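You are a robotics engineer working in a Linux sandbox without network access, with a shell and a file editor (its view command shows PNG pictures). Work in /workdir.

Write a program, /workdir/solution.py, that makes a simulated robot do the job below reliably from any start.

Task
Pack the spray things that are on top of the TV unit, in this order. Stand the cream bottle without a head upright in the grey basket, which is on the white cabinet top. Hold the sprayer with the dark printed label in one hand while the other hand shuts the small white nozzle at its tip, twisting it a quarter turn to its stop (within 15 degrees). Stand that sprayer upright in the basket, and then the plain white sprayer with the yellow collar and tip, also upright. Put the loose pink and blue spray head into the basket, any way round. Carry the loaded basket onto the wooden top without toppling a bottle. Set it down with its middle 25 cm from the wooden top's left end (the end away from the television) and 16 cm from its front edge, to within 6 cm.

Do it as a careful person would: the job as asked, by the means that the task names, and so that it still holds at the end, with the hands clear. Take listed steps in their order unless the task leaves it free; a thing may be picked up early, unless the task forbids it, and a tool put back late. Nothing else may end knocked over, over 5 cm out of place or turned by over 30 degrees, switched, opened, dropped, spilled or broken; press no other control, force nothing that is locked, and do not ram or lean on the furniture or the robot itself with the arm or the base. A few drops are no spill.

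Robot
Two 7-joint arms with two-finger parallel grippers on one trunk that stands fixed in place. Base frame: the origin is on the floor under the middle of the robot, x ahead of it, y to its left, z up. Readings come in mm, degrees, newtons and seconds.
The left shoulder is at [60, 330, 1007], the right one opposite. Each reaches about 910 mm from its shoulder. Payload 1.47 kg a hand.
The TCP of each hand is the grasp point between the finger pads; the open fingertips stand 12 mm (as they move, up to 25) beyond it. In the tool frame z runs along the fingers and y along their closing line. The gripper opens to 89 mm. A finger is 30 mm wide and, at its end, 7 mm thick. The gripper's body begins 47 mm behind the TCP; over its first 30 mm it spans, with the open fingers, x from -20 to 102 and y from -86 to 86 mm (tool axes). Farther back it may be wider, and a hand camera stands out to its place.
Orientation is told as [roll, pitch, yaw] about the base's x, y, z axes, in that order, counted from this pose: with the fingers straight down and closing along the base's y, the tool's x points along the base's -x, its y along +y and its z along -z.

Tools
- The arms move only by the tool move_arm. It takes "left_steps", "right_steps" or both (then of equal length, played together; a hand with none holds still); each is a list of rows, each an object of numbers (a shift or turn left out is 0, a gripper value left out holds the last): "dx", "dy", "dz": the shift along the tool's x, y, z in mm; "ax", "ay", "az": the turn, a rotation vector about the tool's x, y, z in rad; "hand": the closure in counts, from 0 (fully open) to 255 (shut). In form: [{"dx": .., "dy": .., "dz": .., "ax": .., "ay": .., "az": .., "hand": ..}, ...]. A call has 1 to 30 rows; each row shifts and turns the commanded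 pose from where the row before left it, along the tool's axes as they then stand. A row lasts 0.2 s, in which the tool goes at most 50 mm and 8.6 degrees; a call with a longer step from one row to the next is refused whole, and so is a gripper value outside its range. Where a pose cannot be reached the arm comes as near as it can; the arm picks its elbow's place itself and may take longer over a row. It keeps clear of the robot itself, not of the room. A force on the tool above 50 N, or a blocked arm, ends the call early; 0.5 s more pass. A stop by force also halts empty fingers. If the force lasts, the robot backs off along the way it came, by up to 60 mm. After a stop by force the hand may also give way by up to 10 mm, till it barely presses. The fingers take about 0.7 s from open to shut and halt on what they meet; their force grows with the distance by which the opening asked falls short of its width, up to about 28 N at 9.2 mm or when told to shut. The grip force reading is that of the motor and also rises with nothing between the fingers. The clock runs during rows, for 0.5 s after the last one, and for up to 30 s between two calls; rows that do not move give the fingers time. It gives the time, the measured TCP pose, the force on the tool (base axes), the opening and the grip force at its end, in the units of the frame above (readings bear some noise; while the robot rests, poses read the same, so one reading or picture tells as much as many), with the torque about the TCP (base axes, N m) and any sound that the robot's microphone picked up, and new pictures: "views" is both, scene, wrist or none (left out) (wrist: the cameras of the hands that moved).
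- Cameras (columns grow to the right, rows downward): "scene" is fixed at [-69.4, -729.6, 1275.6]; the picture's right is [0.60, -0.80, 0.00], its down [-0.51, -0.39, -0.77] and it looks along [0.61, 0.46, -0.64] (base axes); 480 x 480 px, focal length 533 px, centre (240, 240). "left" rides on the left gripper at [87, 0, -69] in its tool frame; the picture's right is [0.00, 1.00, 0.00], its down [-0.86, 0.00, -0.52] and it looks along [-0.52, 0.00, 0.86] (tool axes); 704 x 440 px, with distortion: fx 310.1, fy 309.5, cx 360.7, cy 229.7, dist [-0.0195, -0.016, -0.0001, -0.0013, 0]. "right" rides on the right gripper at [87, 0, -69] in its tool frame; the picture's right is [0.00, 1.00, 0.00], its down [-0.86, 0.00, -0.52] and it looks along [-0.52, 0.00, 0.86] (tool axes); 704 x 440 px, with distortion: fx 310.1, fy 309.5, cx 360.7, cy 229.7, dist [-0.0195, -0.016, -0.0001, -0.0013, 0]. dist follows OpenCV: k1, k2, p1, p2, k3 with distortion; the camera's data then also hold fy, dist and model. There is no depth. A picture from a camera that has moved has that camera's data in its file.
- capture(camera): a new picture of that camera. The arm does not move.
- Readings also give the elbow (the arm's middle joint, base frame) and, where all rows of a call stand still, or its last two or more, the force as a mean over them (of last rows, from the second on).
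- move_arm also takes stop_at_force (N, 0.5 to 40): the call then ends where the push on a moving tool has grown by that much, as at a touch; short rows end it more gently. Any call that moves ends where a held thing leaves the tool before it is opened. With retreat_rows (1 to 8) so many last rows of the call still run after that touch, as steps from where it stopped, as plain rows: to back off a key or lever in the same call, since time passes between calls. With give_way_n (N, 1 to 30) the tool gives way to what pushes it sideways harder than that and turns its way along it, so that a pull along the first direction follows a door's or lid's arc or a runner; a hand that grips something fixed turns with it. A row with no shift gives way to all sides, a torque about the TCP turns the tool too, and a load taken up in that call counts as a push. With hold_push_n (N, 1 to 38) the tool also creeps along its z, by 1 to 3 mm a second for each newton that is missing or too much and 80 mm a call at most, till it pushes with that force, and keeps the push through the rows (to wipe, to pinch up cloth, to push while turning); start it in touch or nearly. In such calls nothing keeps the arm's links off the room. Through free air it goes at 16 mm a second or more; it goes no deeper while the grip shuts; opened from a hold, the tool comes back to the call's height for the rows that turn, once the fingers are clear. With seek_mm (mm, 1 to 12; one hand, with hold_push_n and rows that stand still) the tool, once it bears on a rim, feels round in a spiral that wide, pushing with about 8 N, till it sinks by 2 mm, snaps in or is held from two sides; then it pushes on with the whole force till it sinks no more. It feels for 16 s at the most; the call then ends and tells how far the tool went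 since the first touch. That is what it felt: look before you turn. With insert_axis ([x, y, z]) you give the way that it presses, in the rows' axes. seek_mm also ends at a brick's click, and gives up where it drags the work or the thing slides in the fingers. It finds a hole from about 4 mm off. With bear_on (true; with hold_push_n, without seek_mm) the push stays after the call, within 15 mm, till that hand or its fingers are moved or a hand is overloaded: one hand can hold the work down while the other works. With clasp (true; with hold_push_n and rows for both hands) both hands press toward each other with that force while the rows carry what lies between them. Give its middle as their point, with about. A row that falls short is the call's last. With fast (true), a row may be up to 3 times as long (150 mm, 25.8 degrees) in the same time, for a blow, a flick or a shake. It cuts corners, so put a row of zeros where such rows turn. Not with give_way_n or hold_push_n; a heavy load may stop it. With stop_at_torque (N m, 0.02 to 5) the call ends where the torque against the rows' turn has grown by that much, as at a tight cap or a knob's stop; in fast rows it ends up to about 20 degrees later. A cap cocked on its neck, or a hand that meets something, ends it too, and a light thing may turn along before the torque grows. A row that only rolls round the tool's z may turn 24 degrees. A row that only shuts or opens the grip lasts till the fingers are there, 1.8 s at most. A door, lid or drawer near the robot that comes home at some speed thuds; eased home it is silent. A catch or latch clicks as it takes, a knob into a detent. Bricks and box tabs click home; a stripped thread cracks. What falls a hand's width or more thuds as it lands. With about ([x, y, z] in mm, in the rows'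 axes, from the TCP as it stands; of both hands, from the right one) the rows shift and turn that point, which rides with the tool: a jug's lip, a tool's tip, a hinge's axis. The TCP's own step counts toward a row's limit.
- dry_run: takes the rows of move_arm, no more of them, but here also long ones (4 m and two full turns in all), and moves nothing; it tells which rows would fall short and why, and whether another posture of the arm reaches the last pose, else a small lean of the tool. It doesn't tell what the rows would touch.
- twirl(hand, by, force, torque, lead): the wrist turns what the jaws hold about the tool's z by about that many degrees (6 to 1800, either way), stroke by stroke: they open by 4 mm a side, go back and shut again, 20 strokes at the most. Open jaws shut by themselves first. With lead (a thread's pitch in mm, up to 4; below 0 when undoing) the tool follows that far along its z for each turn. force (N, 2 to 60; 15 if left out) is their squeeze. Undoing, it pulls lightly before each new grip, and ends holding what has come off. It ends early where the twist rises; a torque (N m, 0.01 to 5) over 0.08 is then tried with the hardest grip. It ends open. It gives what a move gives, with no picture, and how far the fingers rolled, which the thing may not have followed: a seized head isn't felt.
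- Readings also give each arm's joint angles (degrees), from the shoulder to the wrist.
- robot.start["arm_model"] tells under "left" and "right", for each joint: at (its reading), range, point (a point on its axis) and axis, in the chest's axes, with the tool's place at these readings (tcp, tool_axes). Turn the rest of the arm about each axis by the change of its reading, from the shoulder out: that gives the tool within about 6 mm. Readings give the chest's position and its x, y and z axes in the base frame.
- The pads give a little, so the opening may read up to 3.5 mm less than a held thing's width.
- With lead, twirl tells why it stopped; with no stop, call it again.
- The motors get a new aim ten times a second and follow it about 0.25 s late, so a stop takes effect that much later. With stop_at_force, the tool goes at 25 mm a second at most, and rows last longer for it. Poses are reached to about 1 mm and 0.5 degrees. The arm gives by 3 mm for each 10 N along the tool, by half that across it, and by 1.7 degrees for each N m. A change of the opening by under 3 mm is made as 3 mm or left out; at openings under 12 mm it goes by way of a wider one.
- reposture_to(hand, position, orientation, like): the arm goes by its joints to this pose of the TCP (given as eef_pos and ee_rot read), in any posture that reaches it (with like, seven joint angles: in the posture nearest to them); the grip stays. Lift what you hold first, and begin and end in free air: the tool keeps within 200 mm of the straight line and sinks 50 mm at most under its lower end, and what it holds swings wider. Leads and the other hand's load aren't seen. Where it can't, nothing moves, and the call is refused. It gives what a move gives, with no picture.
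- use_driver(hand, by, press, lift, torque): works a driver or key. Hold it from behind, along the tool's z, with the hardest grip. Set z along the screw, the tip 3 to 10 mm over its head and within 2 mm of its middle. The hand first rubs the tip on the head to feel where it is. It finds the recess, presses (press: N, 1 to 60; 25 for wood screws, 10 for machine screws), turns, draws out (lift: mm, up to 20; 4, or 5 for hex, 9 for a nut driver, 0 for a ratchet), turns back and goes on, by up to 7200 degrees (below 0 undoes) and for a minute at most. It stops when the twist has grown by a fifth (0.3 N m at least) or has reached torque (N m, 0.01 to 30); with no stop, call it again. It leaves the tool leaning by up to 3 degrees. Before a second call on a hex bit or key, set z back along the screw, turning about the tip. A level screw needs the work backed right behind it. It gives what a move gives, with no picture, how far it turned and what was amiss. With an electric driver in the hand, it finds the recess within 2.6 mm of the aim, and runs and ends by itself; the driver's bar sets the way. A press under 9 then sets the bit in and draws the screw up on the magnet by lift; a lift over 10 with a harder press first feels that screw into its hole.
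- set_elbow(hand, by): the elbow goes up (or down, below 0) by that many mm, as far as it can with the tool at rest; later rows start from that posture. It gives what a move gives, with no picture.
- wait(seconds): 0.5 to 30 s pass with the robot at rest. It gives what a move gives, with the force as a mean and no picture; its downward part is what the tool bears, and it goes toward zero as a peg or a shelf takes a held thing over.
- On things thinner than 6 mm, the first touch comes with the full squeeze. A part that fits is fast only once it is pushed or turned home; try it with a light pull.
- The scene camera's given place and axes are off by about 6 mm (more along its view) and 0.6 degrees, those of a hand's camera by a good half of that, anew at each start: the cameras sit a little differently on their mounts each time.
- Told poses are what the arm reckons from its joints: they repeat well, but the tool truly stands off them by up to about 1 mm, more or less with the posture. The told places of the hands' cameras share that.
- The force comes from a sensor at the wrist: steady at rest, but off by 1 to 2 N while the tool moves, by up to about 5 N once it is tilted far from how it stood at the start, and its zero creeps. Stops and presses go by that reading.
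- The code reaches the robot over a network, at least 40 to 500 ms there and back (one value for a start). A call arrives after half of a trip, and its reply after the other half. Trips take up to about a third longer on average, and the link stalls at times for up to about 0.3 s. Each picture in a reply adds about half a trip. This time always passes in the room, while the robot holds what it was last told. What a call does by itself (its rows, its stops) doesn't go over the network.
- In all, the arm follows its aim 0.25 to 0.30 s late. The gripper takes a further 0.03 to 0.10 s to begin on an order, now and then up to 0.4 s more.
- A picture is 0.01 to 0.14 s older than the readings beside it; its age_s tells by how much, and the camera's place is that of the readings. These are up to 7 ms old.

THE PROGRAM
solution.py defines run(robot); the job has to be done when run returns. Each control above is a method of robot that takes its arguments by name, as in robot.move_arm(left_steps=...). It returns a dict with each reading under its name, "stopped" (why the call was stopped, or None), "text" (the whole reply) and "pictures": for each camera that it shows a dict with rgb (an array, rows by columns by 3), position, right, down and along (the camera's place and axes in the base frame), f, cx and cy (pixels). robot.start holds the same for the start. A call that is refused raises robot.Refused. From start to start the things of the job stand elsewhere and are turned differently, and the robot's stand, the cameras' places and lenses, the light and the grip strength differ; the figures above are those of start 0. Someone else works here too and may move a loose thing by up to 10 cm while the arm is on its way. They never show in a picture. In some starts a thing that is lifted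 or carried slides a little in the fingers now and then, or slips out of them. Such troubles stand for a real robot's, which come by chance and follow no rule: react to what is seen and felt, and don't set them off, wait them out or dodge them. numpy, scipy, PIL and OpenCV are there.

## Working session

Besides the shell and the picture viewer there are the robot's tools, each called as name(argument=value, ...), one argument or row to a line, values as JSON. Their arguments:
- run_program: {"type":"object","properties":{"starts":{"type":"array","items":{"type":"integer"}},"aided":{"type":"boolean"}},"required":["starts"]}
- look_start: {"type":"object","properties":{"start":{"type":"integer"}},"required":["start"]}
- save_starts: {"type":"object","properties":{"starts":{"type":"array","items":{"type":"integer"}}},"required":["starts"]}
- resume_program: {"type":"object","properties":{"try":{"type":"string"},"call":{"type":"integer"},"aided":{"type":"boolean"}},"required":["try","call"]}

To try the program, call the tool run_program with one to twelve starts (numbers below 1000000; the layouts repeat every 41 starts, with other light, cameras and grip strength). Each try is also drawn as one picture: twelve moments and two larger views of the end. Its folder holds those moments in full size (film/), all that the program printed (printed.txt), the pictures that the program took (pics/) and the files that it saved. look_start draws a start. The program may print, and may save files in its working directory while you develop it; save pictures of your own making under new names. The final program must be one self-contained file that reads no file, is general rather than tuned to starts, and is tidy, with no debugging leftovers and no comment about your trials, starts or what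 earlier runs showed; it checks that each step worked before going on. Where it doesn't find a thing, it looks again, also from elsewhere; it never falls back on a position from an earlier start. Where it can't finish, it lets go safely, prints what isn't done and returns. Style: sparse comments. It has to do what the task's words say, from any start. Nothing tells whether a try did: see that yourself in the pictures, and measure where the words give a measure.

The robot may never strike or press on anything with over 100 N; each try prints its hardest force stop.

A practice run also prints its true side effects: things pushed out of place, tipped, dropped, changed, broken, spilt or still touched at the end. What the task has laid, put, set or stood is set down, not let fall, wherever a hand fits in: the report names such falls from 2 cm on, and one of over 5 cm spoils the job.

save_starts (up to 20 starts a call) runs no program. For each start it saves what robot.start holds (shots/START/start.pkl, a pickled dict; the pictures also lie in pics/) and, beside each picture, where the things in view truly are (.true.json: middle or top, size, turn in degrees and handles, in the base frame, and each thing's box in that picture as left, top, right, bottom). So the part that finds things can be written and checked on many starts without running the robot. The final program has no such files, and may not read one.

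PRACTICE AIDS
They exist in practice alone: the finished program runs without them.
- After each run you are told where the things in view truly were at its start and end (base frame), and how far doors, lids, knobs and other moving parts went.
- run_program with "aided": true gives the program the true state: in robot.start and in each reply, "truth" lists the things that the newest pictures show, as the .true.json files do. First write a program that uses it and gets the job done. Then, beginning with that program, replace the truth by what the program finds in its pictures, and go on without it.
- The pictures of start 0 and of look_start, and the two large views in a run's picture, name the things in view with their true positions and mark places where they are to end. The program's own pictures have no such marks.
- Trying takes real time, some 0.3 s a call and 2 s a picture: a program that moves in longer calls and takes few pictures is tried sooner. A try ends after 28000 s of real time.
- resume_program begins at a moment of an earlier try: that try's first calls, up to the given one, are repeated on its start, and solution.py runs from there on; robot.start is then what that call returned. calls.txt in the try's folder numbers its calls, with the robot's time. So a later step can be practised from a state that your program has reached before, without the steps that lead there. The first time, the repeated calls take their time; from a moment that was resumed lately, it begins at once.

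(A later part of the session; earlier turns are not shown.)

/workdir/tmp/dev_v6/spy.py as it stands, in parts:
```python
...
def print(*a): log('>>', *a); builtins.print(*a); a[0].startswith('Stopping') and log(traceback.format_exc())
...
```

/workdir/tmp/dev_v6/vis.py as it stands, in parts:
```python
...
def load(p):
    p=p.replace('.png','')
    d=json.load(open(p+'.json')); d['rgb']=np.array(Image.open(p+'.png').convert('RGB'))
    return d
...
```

View /workdir/runs/040_start2054/film.png

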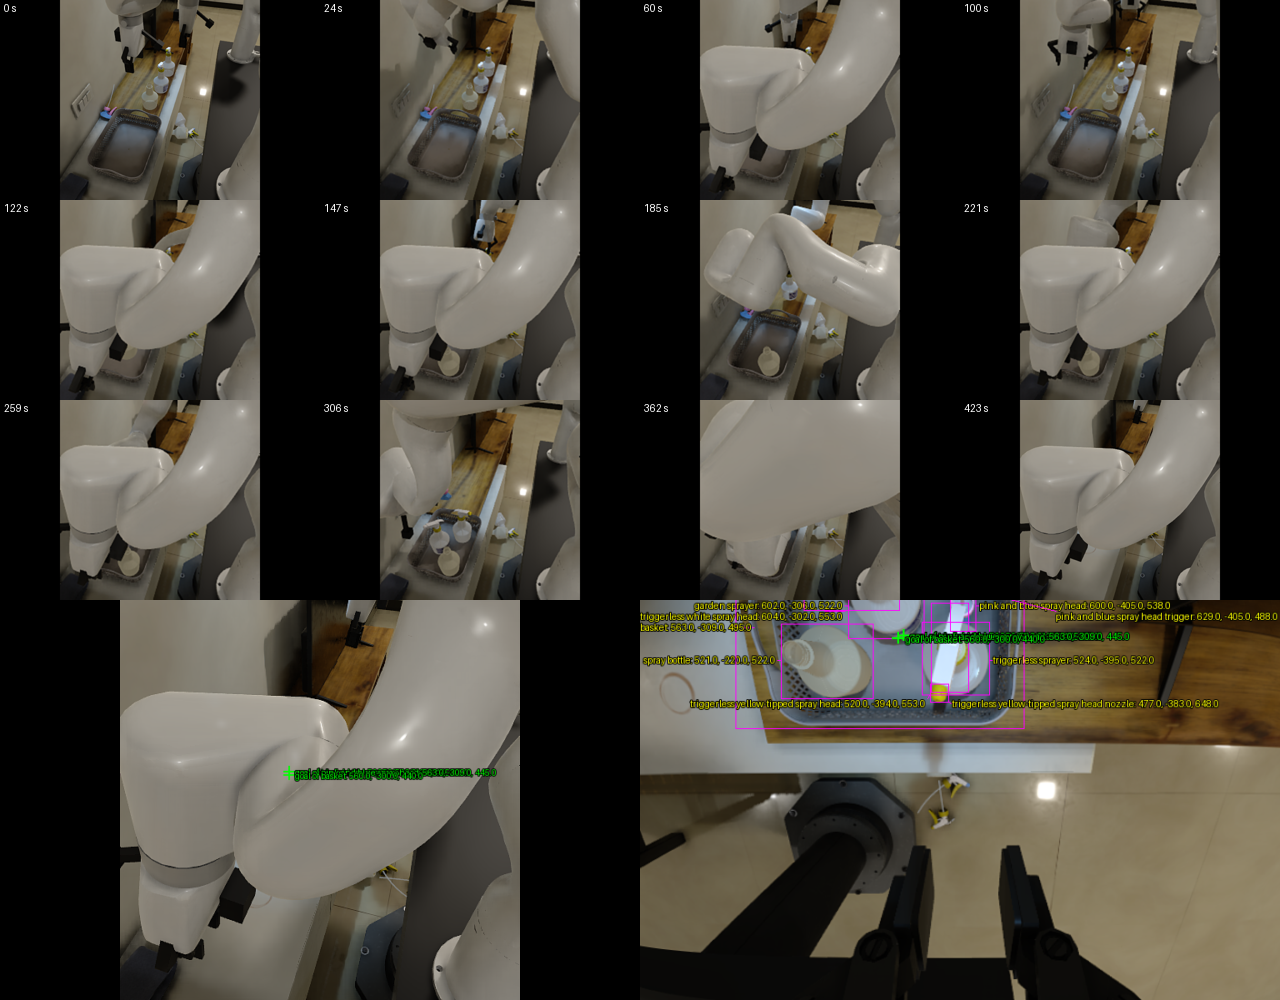

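```bash
cd /workdir; ls runs/040_start2054/pics | head -40; python3 - <<'EOF'
import json,glob
for f in sorted(glob.glob('runs/040_start2054/pics/*.json'))[:18]:
    d=json.load(open(f)); print(f.split('/')[-1],{k:(d[k] if not isinstance(d[k],list) else [round(x,2) for x in d[k]]) for k in d if k in('position','along','right')})
EOF
cat dev/build.sh; cat dev/spy.py | head -80
```

```text
000_left.json
000_left.png
000_right.json
000_right.png
000_scene.json
000_scene.png
003_left.json
003_left.png
007_left.json
007_left.png
010_right.json
010_right.png
014_right.json
014_right.png
017_right.json
017_right.png
020_right.json
020_right.png
022_right.json
022_right.png
025_right.json
025_right.png
027_right.json
027_right.png
030_left.json
030_left.png
032_left.json
032_left.png
039_right.json
039_right.png
041_right.json
041_right.png
049_right.json
049_right.png
057_right.json
057_right.png
061_right.json
061_right.png
071_right.json
071_right.png
000_left.json {'position': [376.8, 9.9, 921.8], 'right': [0.0, 1.0, 0.0], 'along': [0.52, 0.0, -0.86]}
000_right.json {'position': [232.9, -225.8, 913.6], 'right': [0.0, 1.0, -0.0], 'along': [0.52, -0.0, -0.86]}
000_scene.json {'position': [211.3, 589.4, 1275.0], 'right': [-0.96, -0.27, 0.0], 'along': [0.19, -0.68, -0.7]}
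003_left.json {'position': [561.0, 29.3, 935.6], 'right': [-0.99, 0.15, 0.0], 'along': [0.04, 0.27, -0.96]}
007_left.json {'position': [547.8, -140.6, 938.8], 'right': [-0.99, 0.13, -0.0], 'along': [0.0, 0.02, -1.0]}
010_right.json {'position': [616.4, -480.5, 935.6], 'right': [-0.26, -0.97, 0.0], 'along': [-0.27, 0.07, -0.96]}
014_right.json {'position': [580.1, -299.0, 860.4], 'right': [-0.31, -0.91, -0.26], 'along': [-0.42, 0.38, -0.83]}
017_right.json {'position': [587.5, -89.4, 870.9], 'right': [0.59, -0.81, 0.0], 'along': [-0.42, -0.3, -0.86]}
020_right.json {'position': [563.4, -202.4, 860.2], 'right': [0.27, -0.93, 0.26], 'along': [-0.43, -0.35, -0.83]}
022_right.json {'position': [559.8, -412.6, 871.2], 'right': [-0.63, -0.78, -0.0], 'along': [-0.4, 0.33, -0.86]}
025_right.json {'position': [601.1, -428.2, 860.4], 'right': [-0.13, -0.96, 0.26], 'along': [-0.54, -0.15, -0.83]}
027_right.json {'position': [490.5, -627.6, 871.1], 'right': [-0.95, -0.3, -0.0], 'along': [-0.15, 0.49, -0.86]}
030_left.json {'position': [635.0, -36.0, 808.4], 'right': [-0.54, -0.84, -0.0], 'along': [-0.02, 0.01, -1.0]}
032_left.json {'position': [573.7, -196.9, 789.2], 'right': [-0.96, 0.13, -0.26], 'along': [0.29, 0.48, -0.83]}
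039_right.json {'position': [468.2, -156.1, 799.4], 'right': [-1.0, -0.03, 0.0], 'along': [0.0, -0.06, -1.0]}
041_right.json {'position': [471.5, -157.2, 743.9], 'right': [-1.0, -0.07, 0.01], 'along': [-0.0, -0.07, -1.0]}
049_right.json {'position': [470.3, 203.9, 806.2], 'right': [-0.0, -1.0, -0.0], 'along': [0.07, 0.0, -1.0]}
057_right.json {'position': [427.3, 206.8, 802.8], 'right': [0.01, -1.0, 0.0], 'along': [0.07, -0.0, -1.0]}
#!/bin/bash
# build.sh aid|spy|final
cd /workdir
case $1 in
 aid) cat dev/p[0-9]_*.py dev/aid.py dev/q2_job.py dev/spy.py > solution.py;;
 spy) cat dev/p[0-9]_*.py dev/q1_*.py dev/q2_job.py dev/spy.py dev/spy2.py > solution.py;;
 drop) cat dev/p[0-9]_*.py dev/q1_*.py dev/q2_job.py dev/spy.py dev/spy2.py dev/spy3.py > solution.py;;
 final) cat dev/p[0-9]_*.py dev/q1_*.py dev/q2_job.py > solution.py;;
esac
python3 dev/lint.py solution.py $2


import pickle, time, traceback, builtins
np.set_printoptions(precision=1, suppress=True, linewidth=190)
LOG = open('log.txt', 'w')
def log(*a): builtins.print(*a, file=LOG, flush=True)
def print(*a): log('>>', *a); builtins.print(*a); a[0].startswith('Stopping') and log(traceback.format_exc())
OBS = []
def sprayer_truth(T, body, nozzle):
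    b, n = T.get(body), T.get(nozzle)
    if not b: return None
    if not n: return None
    a, d = unit(n['axis']), np.array(n['centre']) - b['centre']
    R = Rotation.align_vectors([a, unit(d)], [NOZZLE_AXIS, unit(NOZZLE - [0, 0, 77.5])], [1, 3])[0].as_matrix()
    return Pose(np.array(b['centre']) - R @ [0, 0, 77.5], R)
def truths(things):
    T = {t['name']: t for t in things}; P = {}
    c = T.get('spray bottle')
    if c and c['tilt'] < 12: P[CREAM] = Pose(np.array(c['centre']) - [0, 0, 77.5], np.eye(3))
    elif c and c['tilt'] > 80:
        R = yawed(c['yaw']) @ turn([0, 1, 0], 90); P[CREAM] = Pose(np.array(c['centre']) - R @ [0, 0, 77.5], R)
    for name, body, nozzle in ((LABELLED, 'garden sprayer', 'triggerless white spray head nozzle'), (PLAIN, 'triggerless sprayer', 'triggerless yellow-tipped spray head nozzle')):
        p = sprayer_truth(T, body, nozzle)
        if p is not None: P[name] = p
    b = T.get('basket')
    if b: P[BASKET] = Pose(np.array(b['centre']) - [0, 0, 53.5], yawed(b['yaw']))
    h, n, t = (T.get('pink and blue spray head' + k) for k in ('', ' nozzle', ' trigger'))
    if h and n:
        Z = np.array(n['centre']) - h['centre'] - 43.5 * unit(n['axis']); X = unit(n['axis'])
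        Z = unit(Z - X * (X @ Z)); P[SPRAY_HEAD] = Pose(h['centre'], np.c_[X, np.cross(Z, X), Z])
    return P, T
class Spy:
    def __init__(s, robot):
        s.robot, s.start, s.Refused, s.n, s.P, s.T, s.job = robot, robot.start, robot.Refused, 0, {}, {}, None
        s.note(robot.start)
    def note(s, r):
        P, T = truths([t for t in r.get('truth', []) if not (t['name'] == 'basket' and t['centre'][2] > 700)]); s.P.update(P); s.T.update(T); s.fresh = P if r.get('pictures') else s.fresh
        if s.job is None: Spy.it = s
        for cam, pic in (r.get('pictures') or {}).items():
            if cam == 'scene': continue
            o = dict(n=s.n, cam=cam, truth=T, opening=r.get(cam + '_opening'), stack=[f.name for f in traceback.extract_stack()[-9:-3]])
            if s.job:
                a = s.job.arms[cam == 'right']
                o.update(opening=a.opening, load=a.load and (a.load.name, a.load.hold.p, a.load.hold.R), poses={k: (v.p, v.R) for k, v in s.job.scene.poses.items()},
                         other=a.other.load and (a.other.load.name, a.other.held.p, a.other.held.R), room=s.job.scene.room and s.job.scene.room.p)
            OBS.append(o); pickle.dump(OBS, open('obs.pkl', 'wb'))
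    def __getattr__(s, control):
        def call(**k):
            who = [f.name for f in traceback.extract_stack()[-6:-1] if f.name not in ('call', 'repeat', 'work', 'run', 'run_job')]
            try: r = getattr(s.robot, control)(**k)
            except s.Refused as e:
                log('REFUSED', control, e, k.get('hand') and s.job.arms[k['hand'] == 'right'].read('joint angles'), {a: np.array(b) for a, b in k.items()}, who, k.get('hand') and s.job.arms[k['hand'] != 'right'].read('joint angles')); raise
            s.n += 1; s.note(r)
            h = k.get('hand') or k.get('camera') or ('left' if 'left_steps' in k else 'right' if 'right_steps' in k else None)
            if h is None: log(s.n, 'wait', *(np.array(r[x + '_moment']) * 1000 for x in ('left', 'right')), *(np.array(r[x + '_contact_force']) for x in ('left', 'right')), r['left_opening'], r['right_opening'])
            elif 'left_steps' in k and 'right_steps' in k: log(s.n, 't%d' % r['time'], 'BOTH', '/'.join(who[-3:]), *[x for a in ('left', 'right') for x in (np.array(r[a + '_eef_pos']), 'F', np.array(r[a + '_contact_force']), 'o', r[a + '_opening'])], r['stopped'] or '', r.get('sound') or '')
            elif control == 'capture': log(s.n, 'look', h[0], '/'.join(who))
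            else:
                off = np.abs(np.array(k['like']) - r[h + '_joint angles']).max().round() if 'like' in k else ''
                log(s.n, 't%d' % r['time'], h[0], '/'.join(who[-3:]), np.array(r[h + '_eef_pos']), 'F', np.array(r[h + '_contact_force']), 'o', r[h + '_opening'], off, r['stopped'] or '', r.get('sound') or '')
            return r
        return call
run_job = run
def run(robot):
    spy = Spy(robot); init = Job.__init__; close_on = Job.close_on
    def spy_init(job, r):
        init(job, r); spy.job = job; job.lookout.spy = spy
    def spy_close(job, name, plan):
        t = job.scene.poses[name] @ plan.grips.tools[plan.index]
        log('PLAN', name, plan.arm.side, 'w', plan.grips.width, 'cost %.1f heading %d tilt %d' % (plan.cost, bearing(t.R[:, 2]), 180 - t.tilt), 'goal', plan.goal.p, 'tilt %d' % plan.goal.tilt, 'sway', plan.sway)
        return close_on(job, name, plan)
    Job.__init__, Job.close_on = spy_init, spy_close
    t0 = time.process_time()
    try: run_job(spy)
    except Exception:
        log(traceback.format_exc()); builtins.print('CRASH')
    log('cpu', time.process_time() - t0, 'MB', __import__('resource').getrusage(0).ru_maxrss // 1024)
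```

```bash
cd /workdir; cat dev/p7_arm.py; cat dev/p6_scene.py
```

```text
# ---------------------------------------------------------------- arms

OPEN = 88.9
SIGHT = MOUNT.R @ unit([0, -0.12, 1])


@dataclass
class Load:
    name: str
    hold: Pose
    way: np.ndarray
    width: float
    spheres: np.ndarray


class Arm:
    def __init__(self, robot, readings, scene, side):
        self.robot, self.readings, self.scene, self.side = robot, readings, scene, side
        chest = Pose(readings["chest position"], np.array(readings["chest axes"]).T)
        self.kinematics = Kinematics(readings["arm_model"][side], chest)
        self.other = self.load = None
        self.mount_shift, self.finger_views = np.zeros(3), []
        self.shunned = np.zeros((0, 7))

    def read(self, name):
        return np.array(self.readings[f"{self.side}_{name}"], float)

    @property
    def pose(self):
        return Pose(self.read("eef_pos"), Rotation.from_euler("xyz", self.read("ee_rot"), True).as_matrix() @ DOWNWARD)

    @property
    def opening(self):
        return float(self.read("opening"))

    def call(self, control, **arguments):
        try:
            reply = getattr(self.robot, control)(**arguments)
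        except self.robot.Refused as refusal:
            if "like" in arguments:
                self.shunned = np.r_[self.shunned, [arguments["like"]]]
            raise Mishap(f"the {self.side} arm was refused a move: {refusal}") from None
        self.readings.update(reply)
        return reply

    def links(self, q):
        """The tool's poses, and spheres round the forearm and wrist."""
        tool, points, axes = self.kinematics.forward(np.atleast_2d(q))
        wrist, forearm = points[:, 4:5], self.kinematics.sense * axes[:, 4:5]
        centres = np.concatenate([wrist - forearm * np.array([90, 170, 250, 330.0])[:, None], points[:, 3:4],
                                  wrist + axes[:, 5:6] * np.array([-40, 40.0])[:, None]], 1)
        return tool, np.concatenate([centres, np.full(centres.shape[:2] + (1,), 64.0)], -1)

    def body(self, q):
        tool, links = self.links(q)
        spheres = hand_spheres(self.opening)
        if self.load:
            spheres = np.r_[spheres, placed(self.load.hold, self.load.spheres)]
        return tool, np.concatenate([placed(tool, spheres), links], 1)

    @property
    def bare_spheres(self):
        return np.r_[placed(self.pose, hand_spheres(self.opening)), self.links(self.read("joint angles"))[1][0]]

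    def gap(self, q):
        tool, body = self.body(q)
        apart = past_spheres(body[..., :3], self.other.body(self.other.read("joint angles"))[1][0]) - body[..., 3]
        return tool, np.minimum(self.scene.gap(body), apart.min(1))

    def assess(self, stops, spheres, costs=0.0, skip=(), limit=120):
        """For each row of tool poses in stops, the cost of passing through them and the posture at the first."""
        costs = costs + np.zeros(len(stops[0]))
        for stop in stops:
            wrist = stop.backed(247).p
            costs[(norm(wrist - self.kinematics.shoulder) > 725) | (wrist[:, 0] < 200) | (stop.tilt < 100)] = np.inf
        chosen, gap = cheapest(costs, 8000), np.inf
        for stop in sorted(stops, key=lambda each: each.p[:, 2].mean()):
            gap = np.minimum(gap, self.scene.gap(placed(stop[chosen], spheres), skip))
            chosen, gap = chosen[gap > 0], gap[gap > 0]
        reach = np.max([norm(stop[chosen].backed(247).p - self.kinematics.shoulder) for stop in stops], 0)
        costs[chosen] += crowding(gap)
        chosen = chosen[cheapest(costs[chosen] + 4 * ramp(reach, 630, 725) ** 2, limit)]
        total, postures = np.full(len(costs), np.inf), np.zeros((len(costs), 7))
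        if len(chosen):
            q, strain = self.kinematics.postures(stops[0][chosen])
            postures[chosen], dislike = q, 10 * self.shuns(q)
            for stop in stops:
                q, reached = self.kinematics.solve(stop[chosen], q, rounds=14)
                cramped = self.kinematics.strain(q) + crowding(self.scene.gap(self.links(q)[1]))
                strain = np.maximum(strain, np.where(reached, cramped, np.inf))
            total[chosen] = costs[chosen] + strain + dislike
        return total, postures

    def can_pass(self, stops, spheres, skip=()):
        """Whether the hand and the arm keep clear of all things on their way through these tool poses."""
        q = self.read("joint angles")[None]
        for stop in stops:
            q, reached = self.kinematics.solve(stack([stop]), q)
            gap = min(self.scene.gap(placed(stop, spheres), skip), *self.scene.gap(self.links(q)[1]))
            if not reached[0] or gap < 0:
                return False
        return True

    def shuns(self, postures):
        return (cdist(postures, self.shunned, "chebyshev") < 20).any(1)

    def effort(self, postures):
        return np.abs(postures - self.read("joint angles")).max(-1) / 120

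    def leg_is_clear(self, start, end):
        shares = np.linspace(0, 1, 6 + int(np.abs(end - start).max() / 2.5))
        tool, gap = self.gap(start + shares[:, None] * (end - start))
        gone = np.r_[0, np.cumsum(norm(np.diff(tool.p, axis=0)))]
        needed = np.minimum(20, np.minimum(gap[0] + 0.1 * gone, gap[-1] + 0.1 * (gone[-1] - gone)) - 3)
        astray = norm(tool.p - (tool.p[0] + shares[:, None] * (tool.p[-1] - tool.p[0]))).max()
        tipped = angle_between(tool.R @ tool.R[0, 2], UP)
        return (gap >= needed).all() and astray < 160 and tool.p[:, 2].min() > tool.p[[0, -1], 2].min() - 40 \
            and (not self.load or tipped.max() < tipped[-1] + 25)

    def route(self, end):
        """Postures that lead to the given one with every leg clear; if there are none, it is shunned from then on."""
        start = self.read("joint angles")
        if self.leg_is_clear(start, end):
            return [end]
        ends = self.links([start, end])[0]
        share, rise, back, inward = grid([0, 0.25, 0.5, 0.75, 1], [10, 80, 170], [0, 90], [0, 90]).T[..., None]
        seeds = start + share * (end - start)
        axes = self.links(seeds)[0].R
        places = ends.p[0] + share * (ends.p[1] - ends.p[0]) + rise * UP - back * axes[..., 2]
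        places += inward * unit((self.kinematics.shoulder - places) * [1, 1, 0])
        vias, reached = self.kinematics.solve(Pose(places, axes), seeds, rest=np.zeros(7))
        usable = reached & (self.gap(vias)[1] > 20) & (self.kinematics.strain(vias) < 5) & ~self.shuns(vias)
        nodes = np.r_[[start, end], vias[usable]]
        lengths = cdist(nodes, nodes) + 100
        while True:
            before = dijkstra(lengths, indices=1, return_predecessors=True)[1]
            if before[0] < 0:
                self.shunned = np.r_[self.shunned, [end]]
                return []
            path = [0]
            while path[-1] != 1:
                path.append(before[path[-1]])
            blocked = next((leg for leg in itertools.pairwise(path) if not self.leg_is_clear(*nodes[list(leg)])), None)
            if blocked is None:
                return list(nodes[path[1:]])
            lengths[blocked] = lengths[blocked[::-1]] = 0

    def travel(self, goal, posture):
        if norm(self.links(posture)[0].p[0] - goal.p) > 5:
            raise Mishap(f"the {self.side} arm has no posture for its goal")
        distance, angle = self.pose.gap(goal)
        if distance < 35 and angle < 12 and self.effort(posture) < 0.17:
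            return self.glide(goal)
        for _ in range(3):
            route = self.route(posture)
            if not route:
                raise Mishap(f"the {self.side} arm has no clear way")
            for q, tool in zip(route, [*self.links(route)[0][:-1], goal]):
                angles = Rotation.from_matrix(tool.R @ DOWNWARD).as_euler("xyz", True)
                stopped = self.call("reposture_to", hand=self.side, position=tool.p.tolist(),
                                    orientation=angles.tolist(), like=q.tolist())["stopped"]
                self.check_grip()
                if stopped:
                    raise Mishap(f"the {self.side} arm was stopped: {stopped}")
                if self.effort(q) > 0.13:
                    break
            if self.is_at(goal):
                return None
        raise Mishap(f"the {self.side} arm did not arrive")

    def is_at(self, goal):
        distance, angle = self.pose.gap(goal)
        return distance < 6 and angle < 3

    def glide(self, *waypoints, step=35, **stops):
        """Moves the tool along straight lines; tells whether a touch ended the move."""
        for remaining in (waypoints, waypoints[-1:]):
            if glide_together({self: remaining}, step, **stops):
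                return True
            if self.is_at(waypoints[-1]):
                return False
        raise Mishap(f"the {self.side} arm fell short")

    def grip(self, opening):
        if abs(self.opening - opening) > 3:
            self.call("move_arm", **{f"{self.side}_steps": [{"hand": round(255 * (1 - opening / OPEN))}]})

    def shut(self, yielding=False):
        rows, options = ([{}] * 8, {"give_way_n": 3}) if yielding else ([], {})
        self.call("move_arm", **{f"{self.side}_steps": [{"hand": 255}, *rows]}, **options)

    @property
    def held(self):
        return self.pose @ self.load.hold

    def take(self, name, way):
        pose = self.scene.poses[name] if name == BASKET else self.scene.poses.pop(name)
        self.load = Load(name, self.pose.inverse @ pose, way, self.opening, padded(SHAPES[name].skin[::2], 2))

    def unload(self):
        name, pose = self.load.name, self.held
        if name != SPRAY_HEAD and pose.tilt < 20:
            ground = self.scene.surface(pose.p) if name == BASKET else self.scene.ground(pose.p)
            pose = level([*pose.p[:2], bearing(pose.R[:, 0])], ground)
        self.scene.put(name, pose)
        self.scene.unsure.add(name)
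        self.load = None

    def check_grip(self):
        if self.load and self.opening < min(0.45 * self.load.width, 8):
            name = self.load.name
            self.unload()
            raise Mishap(f"{name} slipped out of the {self.side} hand")

    def view(self, picture):
        plain = View(picture)
        if self.opening > OPEN - 0.5 and len(self.finger_views) < 3:
            self.finger_views.append(plain)
            self.mount_shift = mount_error(self.finger_views)
        told = plain.pose @ MOUNT.inverse
        half, tip = self.opening / 2, fingertip(self.opening)
        finger = np.array([(x, y, z) for x in (-18, 19) for y, z in (
            (half - 2, tip + 2), (half + 11, tip + 2), (half + 22, -25), (half + 45, -50), (half - 8, -50))])
        view = View(picture, self.mount_shift, [told.apply(finger), told.apply(finger * [1, -1, 1])])
        view.blockers = self.other.bare_spheres
        return view

    def look(self):
        return self.view(self.call("capture", camera=self.side)["pictures"][self.side])

    def viewpoint(self, target, distance, earlier, skip, slant):
        """The cost, pose and posture for a look at a point, from another side than the earlier views."""
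        heading = bearing(target - self.kinematics.shoulder)
        rows = grid(heading + np.arange(-75, 76, 25), [0, 15, 30, 45, 60], [0, 90, 180, 270], [0, 30, 70, 130])
        axes = aim(*rows.T[:3])
        sight = axes @ SIGHT
        eyes = target - (distance + rows[:, 3:]) * sight
        costs = ((angle_between(sight, -UP) - slant) / 24) ** 2 + norm(eyes - self.pose.at(MOUNT.p)) / 600
        costs += rows[:, 3] / 100
        around = target + grid([-30, 0, 30], [-30, 0, 30], [8])
        costs += 5 * self.scene.hides(eyes[:, None], around, skip).mean(1)
        for view in earlier:
            costs += 4 * (1 - ramp(angle_between(sight, target - view.pose.p), 10, 35))
        tools = Pose(eyes - axes @ MOUNT.p, axes)
        costs, postures = self.assess([tools], hand_spheres(OPEN) + [0, 0, 0, 15], costs, limit=40)
        best = np.argmin(costs + self.effort(postures))
        return costs[best] + self.effort(postures[best]), tools[best], postures[best]

    def rise(self):
        """Takes a hand that is down among the things straight up."""
        lacking = ABOVE_THINGS - self.pose.backed(-25).p[2]
        if lacking > 15:
            self.glide(self.pose.shifted(lacking * UP))

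    def park(self):
        """Takes the hand out of the way, high on its own side; a load keeps its tilt."""
        side = np.sign(self.kinematics.shoulder[1])
        if self.pose.p[2] > 850 and side * self.pose.backed(247).p[1] > 370 and side * self.pose.p[1] > 330:
            return
        self.rise()
        axes = self.pose.R if self.load else aim(0, 10, 180)
        yaw, ahead = grid(np.arange(-90, 91, 15), [0, 50]).T
        axes = yawed(yaw) @ axes
        homes = Pose(np.c_[350 + ahead, 0 * yaw + 410 * side, 0 * yaw] + 247 * axes[..., 2], axes)
        homes = homes.shifted((860 - homes.p[:, 2:]) * UP)
        costs, postures = self.assess([homes], hand_spheres(OPEN), (np.abs(homes.p[:, 1] - 415 * side) + ahead) / 40)
        best = np.argmin(costs + self.effort(postures))
        self.travel(homes[best], postures[best])


def glide_together(ways, step, **stops):
    """Moves the tools of one or both arms in step through their waypoints; tells whether a touch ended the move."""
    rows = {f"{arm.side}_steps": [] for arm in ways}
    for legs in zip(*(itertools.pairwise([arm.pose, *waypoints]) for arm, waypoints in ways.items())):
        count = max(1, int(np.ceil(np.max([np.divide(start.gap(end), [step, 8]) for start, end in legs]))))
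        for steps, (start, end) in zip(rows.values(), legs):
            poses = start.toward(end, np.arange(count + 1) / count)
            for change in poses[:-1].inverse @ poses[1:]:
                steps.append(dict(zip(("dx", "dy", "dz", "ax", "ay", "az"), np.r_[change.p, spin(change.R)].tolist())))
    leader = next(iter(ways))
    for first in range(0, len(steps), 30):
        batch = {key: each[first:first + 30] for key, each in rows.items()}
        stopped = leader.call("move_arm", **batch, **stops)["stopped"]
        for arm in ways:
            arm.check_grip()
        if stopped and not stops:
            raise Mishap(f"a move was stopped: {stopped}")
        if stopped:
            return True
    return False


# ---------------------------------------------------------------- clearance

FAR = 3000
FURNITURE = {
    "wall": ((WALL, -FAR, 0), (FAR, FAR, FAR)),
    "cabinet": ((CABINET_FRONT, -FAR, 0), (WALL, CABINET_LEFT, CABINET_TOP - 3)),
    "wood": ((0, -FAR, 0), (WALL, 0, WOOD_TOP - 3)),
    "switches": ((WALL - 24, 38, 580), (FAR, 187, 674)),
    "television": ((170, -FAR, 0), (FAR, -570, 915)),
    "television foot": ((55, -FAR, 0), (FAR, -645, 500)),
    "cloth": ((175, 360, 0), (FAR, 520, 440)),
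    "desk": ((-FAR, 595, 0), (FAR, FAR, 810)),
    "things on the desk": ((-FAR, 700, 0), (FAR, FAR, 950)),
}
UNSEEN = ((0, -600, 0), (FAR, 500, 650))
ROBOT = [((-FAR, -FAR, 660), (175, FAR, 745)),
         ((-FAR, 240, 660), (145, 420, 1080)),
         ((-FAR, -420, 660), (145, -240, 1080))]
ABOVE_THINGS = WOOD_TOP + 230
SLACK = 16


def box_distance(points, low, high):
    beyond = np.maximum(np.array(low) - points, points - np.array(high))
    return norm(np.maximum(beyond, 0)) + np.minimum(beyond.max(-1), 0)


def past_spheres(points, spheres):
    return (cdist(points.reshape(-1, 3), spheres[:, :3]) - spheres[:, 3]).min(1).reshape(points.shape[:-1])


def fingertip(opening):
    return 25 - 13 * (opening / 89) ** 2


def hand_spheres(opening, closing_to=None):
    """Spheres round a hand in its tool frame, as rows of x, y, z and radius."""
    half, tip = opening / 2, fingertip(opening if closing_to is None else closing_to)
    knuckle = [np.interp(opening, [0, 37, 89], place) for place in ([41, 58, 76], [-40, -50, -70])]
    side = [(x, half + 6.5, tip - back, 6.5) for x in (-9, 0, 9) for back in (6, 18, 30)]
    side += [(x, y, z, 11) for x in (-7, 7) for y, z in ((half + 15, tip - 45), knuckle)]
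    side += [(0, 30, -78, 23), (0, 27, -105, 27), (0, 14, -140, 38)]
    middle = [(0, 0, -78, 23), (0, 0, -185, 49), (0, 0, -235, 54), (-45, 0, -150, 27),
              (86, 0, -73, 24), (62, 0, -95, 15), (40, 0, -115, 15)]
    return np.r_[side, np.array(side) * [1, -1, 1, 1], middle]


def padded(points, radius):
    return np.c_[points, np.full(len(points), radius)]


def placed(poses, spheres):
    centres = poses.apply(spheres[:, :3])
    return np.concatenate([centres, np.broadcast_to(spheres[:, 3:], centres.shape[:-1] + (1,))], -1)


def crowding(gap, least=2.5, ample=22):
    return np.where(gap < least, np.inf, (np.maximum(ample - gap, 0) / 11) ** 2)


def centre(name, pose):
    return pose.at(HEAD_WEIGHT if name == SPRAY_HEAD else BODY)


def shift(name, before, after):
    """How far a thing has moved; for the basket, its farthest corner."""
    if name == BASKET:
        return norm(before.apply(Basket.rim) - after.apply(Basket.rim)).max()
    return norm(centre(name, before) - centre(name, after))


class Scene:
    """Where the room and the loose things are believed to be."""

    def __init__(self):
        self.room = None
        self.poses, self.sightings = {}, {}
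        self.unsure = set(SHAPES)
        self.furniture, self.busy_arm = dict(FURNITURE), None

    def distance(self, points, skip=()):
        local = self.room.local(points)
        fields = [box_distance(local, *box) for name, box in self.furniture.items() if name not in skip]
        fields += [box_distance(points, *box) for box in ROBOT]
        fields += [SHAPES[name].distance(pose.local(points)) for name, pose in self.poses.items() if name not in skip]
        if self.busy_arm is not None:
            fields.append(past_spheres(points, self.busy_arm))
        return np.min(fields, 0)

    def gap(self, spheres, skip=()):
        return (self.distance(spheres[..., :3], skip) - spheres[..., 3]).min(-1)

    def hides(self, eye, points, skip=()):
        """Whether something stands between an eye and each point."""
        way = unit(eye - points)[..., None, :] * np.arange(12, 260, 7.0)[:, None]
        return self.distance(points[..., None, :] + way, (*skip, "unseen", "switches")).min(-1) < 1

    def spots(self, step):
        """Points all over the two tops."""
        depths, widths = np.arange(CABINET_FRONT, WALL, step), np.arange(CABINET_RIGHT, CABINET_LEFT, step)
        return self.room.apply(grid(depths, widths, [0]))

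    def over_basket(self, points, inset=15):
        if BASKET not in self.poses:
            return np.zeros(np.shape(points)[:-1], bool)
        return past_rim(self.poses[BASKET].local(points)) < -inset

    def surface(self, points):
        """The height of the furniture under points."""
        local = self.room.local(points)
        return np.where((local[..., 0] > 0) & (local[..., 1] < 0), WOOD_TOP, CABINET_TOP)

    def ground(self, points):
        floor = self.poses[BASKET].p[2] + BASKET_FLOOR if BASKET in self.poses else 0
        return np.where(self.over_basket(points), floor, self.surface(points))

    def packed(self, name):
        if name in self.unsure or name not in self.poses:
            return False
        pose = self.poses[name]
        if name == SPRAY_HEAD:
            return self.over_basket(pose.p, 5) and self.over_basket(pose.at(HEAD_WEIGHT)) \
                and pose.at(HEAD_WEIGHT)[2] < self.ground(pose.p) + RIM_HEIGHT
        return self.over_basket(pose.p, 45) and pose.tilt < 12

    def put(self, name, pose, sightings=()):
        if name == BASKET and name in self.poses and shift(name, self.poses[name], pose) > SLACK:
            for rider in self.contents():
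                self.poses[rider], self.sightings[rider] = pose @ self.poses[BASKET].inverse @ self.poses[rider], ()
        self.poses[name], self.sightings[name] = pose, sightings
        self.unsure.discard(name)

    @contextlib.contextmanager
    def basket_at(self, pose):
        """Supposes for a while that the basket stands elsewhere with all that is in it."""
        poses, move = self.poses, pose @ self.poses[BASKET].inverse
        self.poses = poses | {name: move @ poses[name] for name in (BASKET, *self.contents())}
        try:
            yield
        finally:
            self.poses = poses

    def forget(self, name):
        self.unsure.add(name)
        if name != BASKET:
            self.poses.pop(name, None)

    def contents(self):
        return [name for name, pose in self.poses.items() if name != BASKET and self.over_basket(centre(name, pose))]
```

```bash
cd /workdir; dev/build.sh spy; cat dev/spy2.py
```

```text
def err(name, pose):
    t = Spy.it.P.get(name)
    if name == SPRAY_HEAD and 'pink and blue spray head' in Spy.it.T: return 'e%.1f t%d' % (norm(pose.p - Spy.it.T['pink and blue spray head']['centre']), pose.tilt) + ('/%d' % pose.gap(t)[1] if t is not None else '')
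    if t is None: return 'at %s t%d' % (pose.p, pose.tilt)
    return 'e%.1f' % norm(pose.p - t.p) + ('/%d' % abs(wrap(pose.gap(t)[1], 180 if name == BASKET else 360)) if name != CREAM else '') + (' t%d' % pose.tilt if pose.tilt > 1 else '')
def short(n): return n.split()[1][:4]
def wrapped(owner, name, after):
    f = owner[name] if isinstance(owner, dict) else getattr(owner, name)
    def g(*a, **k):
        r = f(*a, **k); after(r, *a); return r
    owner.__setitem__(name, g) if isinstance(owner, dict) else setattr(owner, name, g)
wrapped(Lookout, 'match', lambda r, s, n, v: r and log('   match', short(n), 'q%.2f' % r[1], err(n, r[0]), 'moved %.0f' % shift(n, r[0], s.scene.poses[n])))
wrapped(Lookout, 'detect', lambda r, s, n, v: log('   DETECT', short(n), r, *[short(k) + ' ' + err(k, p) for k, p in s.scene.poses.items()]))
wrapped(globals(), 'identify', lambda r, sc, n, v, b: log('   DETECT id', r[0] and short(r[0]), err(r[0], r[1]) if r[0] else '', 'slants', [int(angle_between(x.pose.p - b.at(COLLAR), UP)) for x in v]))
wrapped(globals(), 'find_body', lambda r, sc, n, v, s: len(v) == 2 and log('   body q%.2f t%d' % (r[1], r[0].tilt)))
wrapped(globals(), 'find_head', lambda r, *a: log('   DETECT head q%.2f' % r[1], err(SPRAY_HEAD, r[0])))
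wrapped(globals(), 'find_room', lambda r, *a: log('   room q%.2f' % r[1], r[0].p, r[0].p[:2] - (np.array(Spy.it.T['wooden tv unit top']['top'])[:2] + [-160, 281]) if 'wooden tv unit top' in Spy.it.T else ''))
wrapped(globals(), 'fit_held', lambda r, sc, l, t, v: log('   hold', short(l.name), len(v), 'q%.2f g%.2f' % r[1:], err(l.name, r[0]), 'change', np.array(r[0].gap(t @ l.hold))))
```

run_program(
  starts=[2054],
  aided=true,
)

```text
start 2054: the program ran to its end; ended at 387 s after 158 calls; force stops 0; side effects: none; picture: runs/041_start2054/film.png
truly, at the start (base frame, mm): spray bottle middle [471.0, -172.0, 519.0], turned 93.0 degrees; grey basket top [485.0, 117.0, 423.0], turned 90.0 degrees; garden sprayer middle [448.0, -320.0, 519.0], turned -90.0 degrees; triggerless white spray head nozzle middle [448.0, -271.0, 645.0], turned to 90.0 degrees (shut 0.0, open 90.0); triggerless sprayer middle [448.0, -490.0, 519.0], turned -90.0 degrees; pink and blue spray head middle [669.0, -100.0, 485.0], turned -3.0 degrees; basket middle [485.0, 117.0, 473.0], turned 90.0 degrees; wooden tv unit top top [560.0, -340.0, 442.0], turned -90.0 degrees; triggerless white spray head middle [448.0, -316.0, 550.0], turned -90.0 degrees; triggerless yellow-tipped spray head nozzle middle [448.0, -441.0, 645.0], turned to 90.0 degrees (shut 0.0, open 90.0); tv light switch middle [703.0, 20.0, 625.0], turned to 6.0 degrees (shut -6.0, open 6.0); wall lights switch middle [703.0, 51.0, 625.0], turned to 6.0 degrees (shut -6.0, open 6.0); ceiling light switch middle [703.0, 82.0, 625.0], turned to 6.0 degrees (shut -6.0, open 6.0); triggerless yellow-tipped spray head middle [448.0, -486.0, 550.0], turned -90.0 degrees; pink and blue spray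 head trigger middle [650.0, -56.0, 452.0], turned to -0.0 degrees (shut 0.0, open 20.0)
truly, at the end (base frame, mm): spray bottle middle [587.0, -294.0, 522.0], turned 131.0 degrees; grey basket top [550.0, -306.0, 445.0], turned 105.0 degrees; garden sprayer middle [485.0, -236.0, 522.0], turned -104.0 degrees; triggerless white spray head nozzle middle [497.0, -189.0, 648.0], turned to 0.0 degrees (shut 0.0, open 90.0); triggerless sprayer middle [532.0, -400.0, 522.0], turned 0.0 degrees; pink and blue spray head middle [623.0, -367.0, 538.0], turned 71.0 degrees; basket middle [550.0, -306.0, 495.0], turned 105.0 degrees; wooden tv unit top top [560.0, -340.0, 442.0], turned -90.0 degrees; triggerless yellow-tipped spray head nozzle middle [484.0, -400.0, 648.0], turned to 90.0 degrees (shut 0.0, open 90.0); triggerless yellow-tipped spray head middle [528.0, -400.0, 553.0], turned 0.0 degrees; triggerless white spray head middle [486.0, -233.0, 553.0], turned -104.0 degrees; pink and blue spray head trigger middle [614.0, -395.0, 488.0], turned to -0.0 degrees (shut 0.0, open 20.0)
truly, parts that move: triggerless white spray head nozzle turns from 0 (shut) to 90 (open) degrees: 90 at the start, -0 to 90 on the way, 0 at the end; triggerless yellow-tipped spray head nozzle turns from 0 (shut) to 90 (open) degrees: 90 at the start, 90 to 90 on the way, 90 at the end; tv light switch turns from -6 (shut) to 6 (open) degrees: 6 at the start, 6 to 6 on the way, 6 at the end; wall lights switch turns from -6 (shut) to 6 (open) degrees: 6 at the start, 6 to 6 on the way, 6 at the end; ceiling light switch turns from -6 (shut) to 6 (open) degrees: 6 at the start, 6 to 6 on the way, 6 at the end; pink and blue spray head trigger turns from 0 (shut) to 20 (open) degrees: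 -0 at the start, -0 to -0 on the way, -0 at the end; pink and blue spray head nozzle turns from 0 (shut) to 90 (open) degrees: 90 at the start, 90 to 90 on the way, 90 at the end; right white drawer slides from 0 (shut) to 260 (open) mm: 0 at the start, 0 to 0 on the way, 0 at the end
All done.
```

```bash
cd /workdir; dev/build.sh final; md5sum solution.py; grep -n "Setback" -B12 -A6 dev/q2_job.py | head -90; python3 - <<'EOF'
import json,glob
caps=[l.split()[0] for l in open('runs/040_start2054/calls.txt') if 'capture' in l]
fs=[f for f in sorted(glob.glob('runs/040_start2054/pics/*.json')) if '000_' not in f]
for c,f in zip(caps,fs):
    d=json.load(open(f)); print(c,f.split('/')[-1][:-5],[round(x) for x in d['position']],[round(x,2) for x in d['along']])
EOF
```

```text
ce292cc3427ef4e9ceb2c23cf2021486  solution.py
19-        return next((arm for arm in self.arms if arm.load), None)
20-
21-    def repeat(self, attempt, *arguments):
22-        """Repeats an attempt till it finds its work done."""
23-        self.lookout.doubts.clear()
24-        tries = 0
25-        while tries < TRIES:
26-            try:
27-                if attempt(*arguments):
28-                    return
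29-                tries += 1
30-            except Mishap as mishap:
31:                print(f"Setback: {mishap}.")
32-                tries += mishap.tries
33-        raise Mishap("too many tries")
34-
35-    def pack(self, last):
36-        """Packs the next thing that is due, up to the given one."""
37-        self.lookout.find_all()
38-        if not self.holder():
39-            name = self.due(last)
40-            if name is None:
41-                return True
42-            self.pick(name, self.plan_pick(name))
43-        holder = self.holder()
44-        if self.needs_twist(holder.load.name) and self.taken_by.grips is self.grips[LABELLED][0]:
45-            self.shut_nozzle(holder)
46-            if not self.nozzle_shut:
47:                print("Setback: the nozzle is not shut yet, so the sprayer is gripped anew.")
48-                self.taken_by.discourage()
49-        self.set_down(holder)
50-        return False
51-
52-    def due(self, last):
53-        """The first thing that is not packed yet, or else the bottle in the basket that leaves no room for it."""
2 003_left [561, 29, 936] [0.04, 0.27, -0.96]
5 007_left [548, -141, 939] [0.0, 0.02, -1.0]
7 010_right [616, -480, 936] [-0.27, 0.07, -0.96]
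10 014_right [580, -299, 860] [-0.42, 0.38, -0.83]
12 017_right [588, -89, 871] [-0.42, -0.3, -0.86]
14 020_right [563, -202, 860] [-0.43, -0.35, -0.83]
16 022_right [560, -413, 871] [-0.4, 0.33, -0.86]
18 025_right [601, -428, 860] [-0.54, -0.15, -0.83]
20 027_right [490, -628, 871] [-0.15, 0.49, -0.86]
22 030_left [635, -36, 808] [-0.02, 0.01, -1.0]
24 032_left [574, -197, 789] [0.29, 0.48, -0.83]
29 039_right [468, -156, 799] [0.0, -0.06, -1.0]
31 041_right [472, -157, 744] [-0.0, -0.07, -1.0]
37 049_right [470, 204, 806] [0.07, 0.0, -1.0]
43 057_right [427, 207, 803] [0.07, -0.0, -1.0]
46 061_right [448, -283, 807] [-0.0, -0.12, -0.99]
54 071_right [502, -137, 783] [-0.05, -0.12, -0.99]
55 072_left [480, 17, 705] [0.11, -0.99, -0.08]
83 104_right [557, 177, 861] [-0.06, -0.11, -0.99]
85 106_left [572, 396, 711] [-0.16, -0.96, -0.24]
92 115_right [542, 149, 794] [-0.06, -0.11, -0.99]
94 117_right [448, -452, 807] [0.0, -0.13, -0.99]
100 124_right [378, 52, 862] [0.12, -0.04, -0.99]
106 131_right [409, 40, 794] [0.12, -0.04, -0.99]
109 135_right [545, -249, 708] [0.76, 0.54, -0.37]
111 137_right [545, -248, 592] [0.76, 0.54, -0.37]
119 146_right [616, 13, 872] [-0.68, 0.02, -0.73]
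121 149_left [501, 294, 789] [0.1, -0.96, -0.24]
128 157_right [623, 7, 754] [-0.64, 0.06, -0.77]
130 159_right [598, 31, 875] [-0.27, -0.05, -0.96]
132 161_right [599, 31, 875] [-0.27, -0.05, -0.96]
134 163_right [589, 34, 808] [-0.27, -0.05, -0.96]
136 166_right [507, -128, 781] [0.13, 0.5, -0.85]
138 168_right [547, 85, 884] [-0.24, 0.13, -0.96]
141 172_left [538, 317, 782] [-0.28, -0.22, -0.93]
143 174_left [538, 313, 662] [-0.28, -0.23, -0.93]
149 180_right [533, -83, 782] [-0.28, 0.23, -0.93]
151 182_right [532, -81, 662] [-0.27, 0.23, -0.93]
164 197_left [615, -110, 784] [-0.28, -0.22, -0.94]
167 200_left [539, -274, 909] [-0.02, 0.02, -1.0]
```

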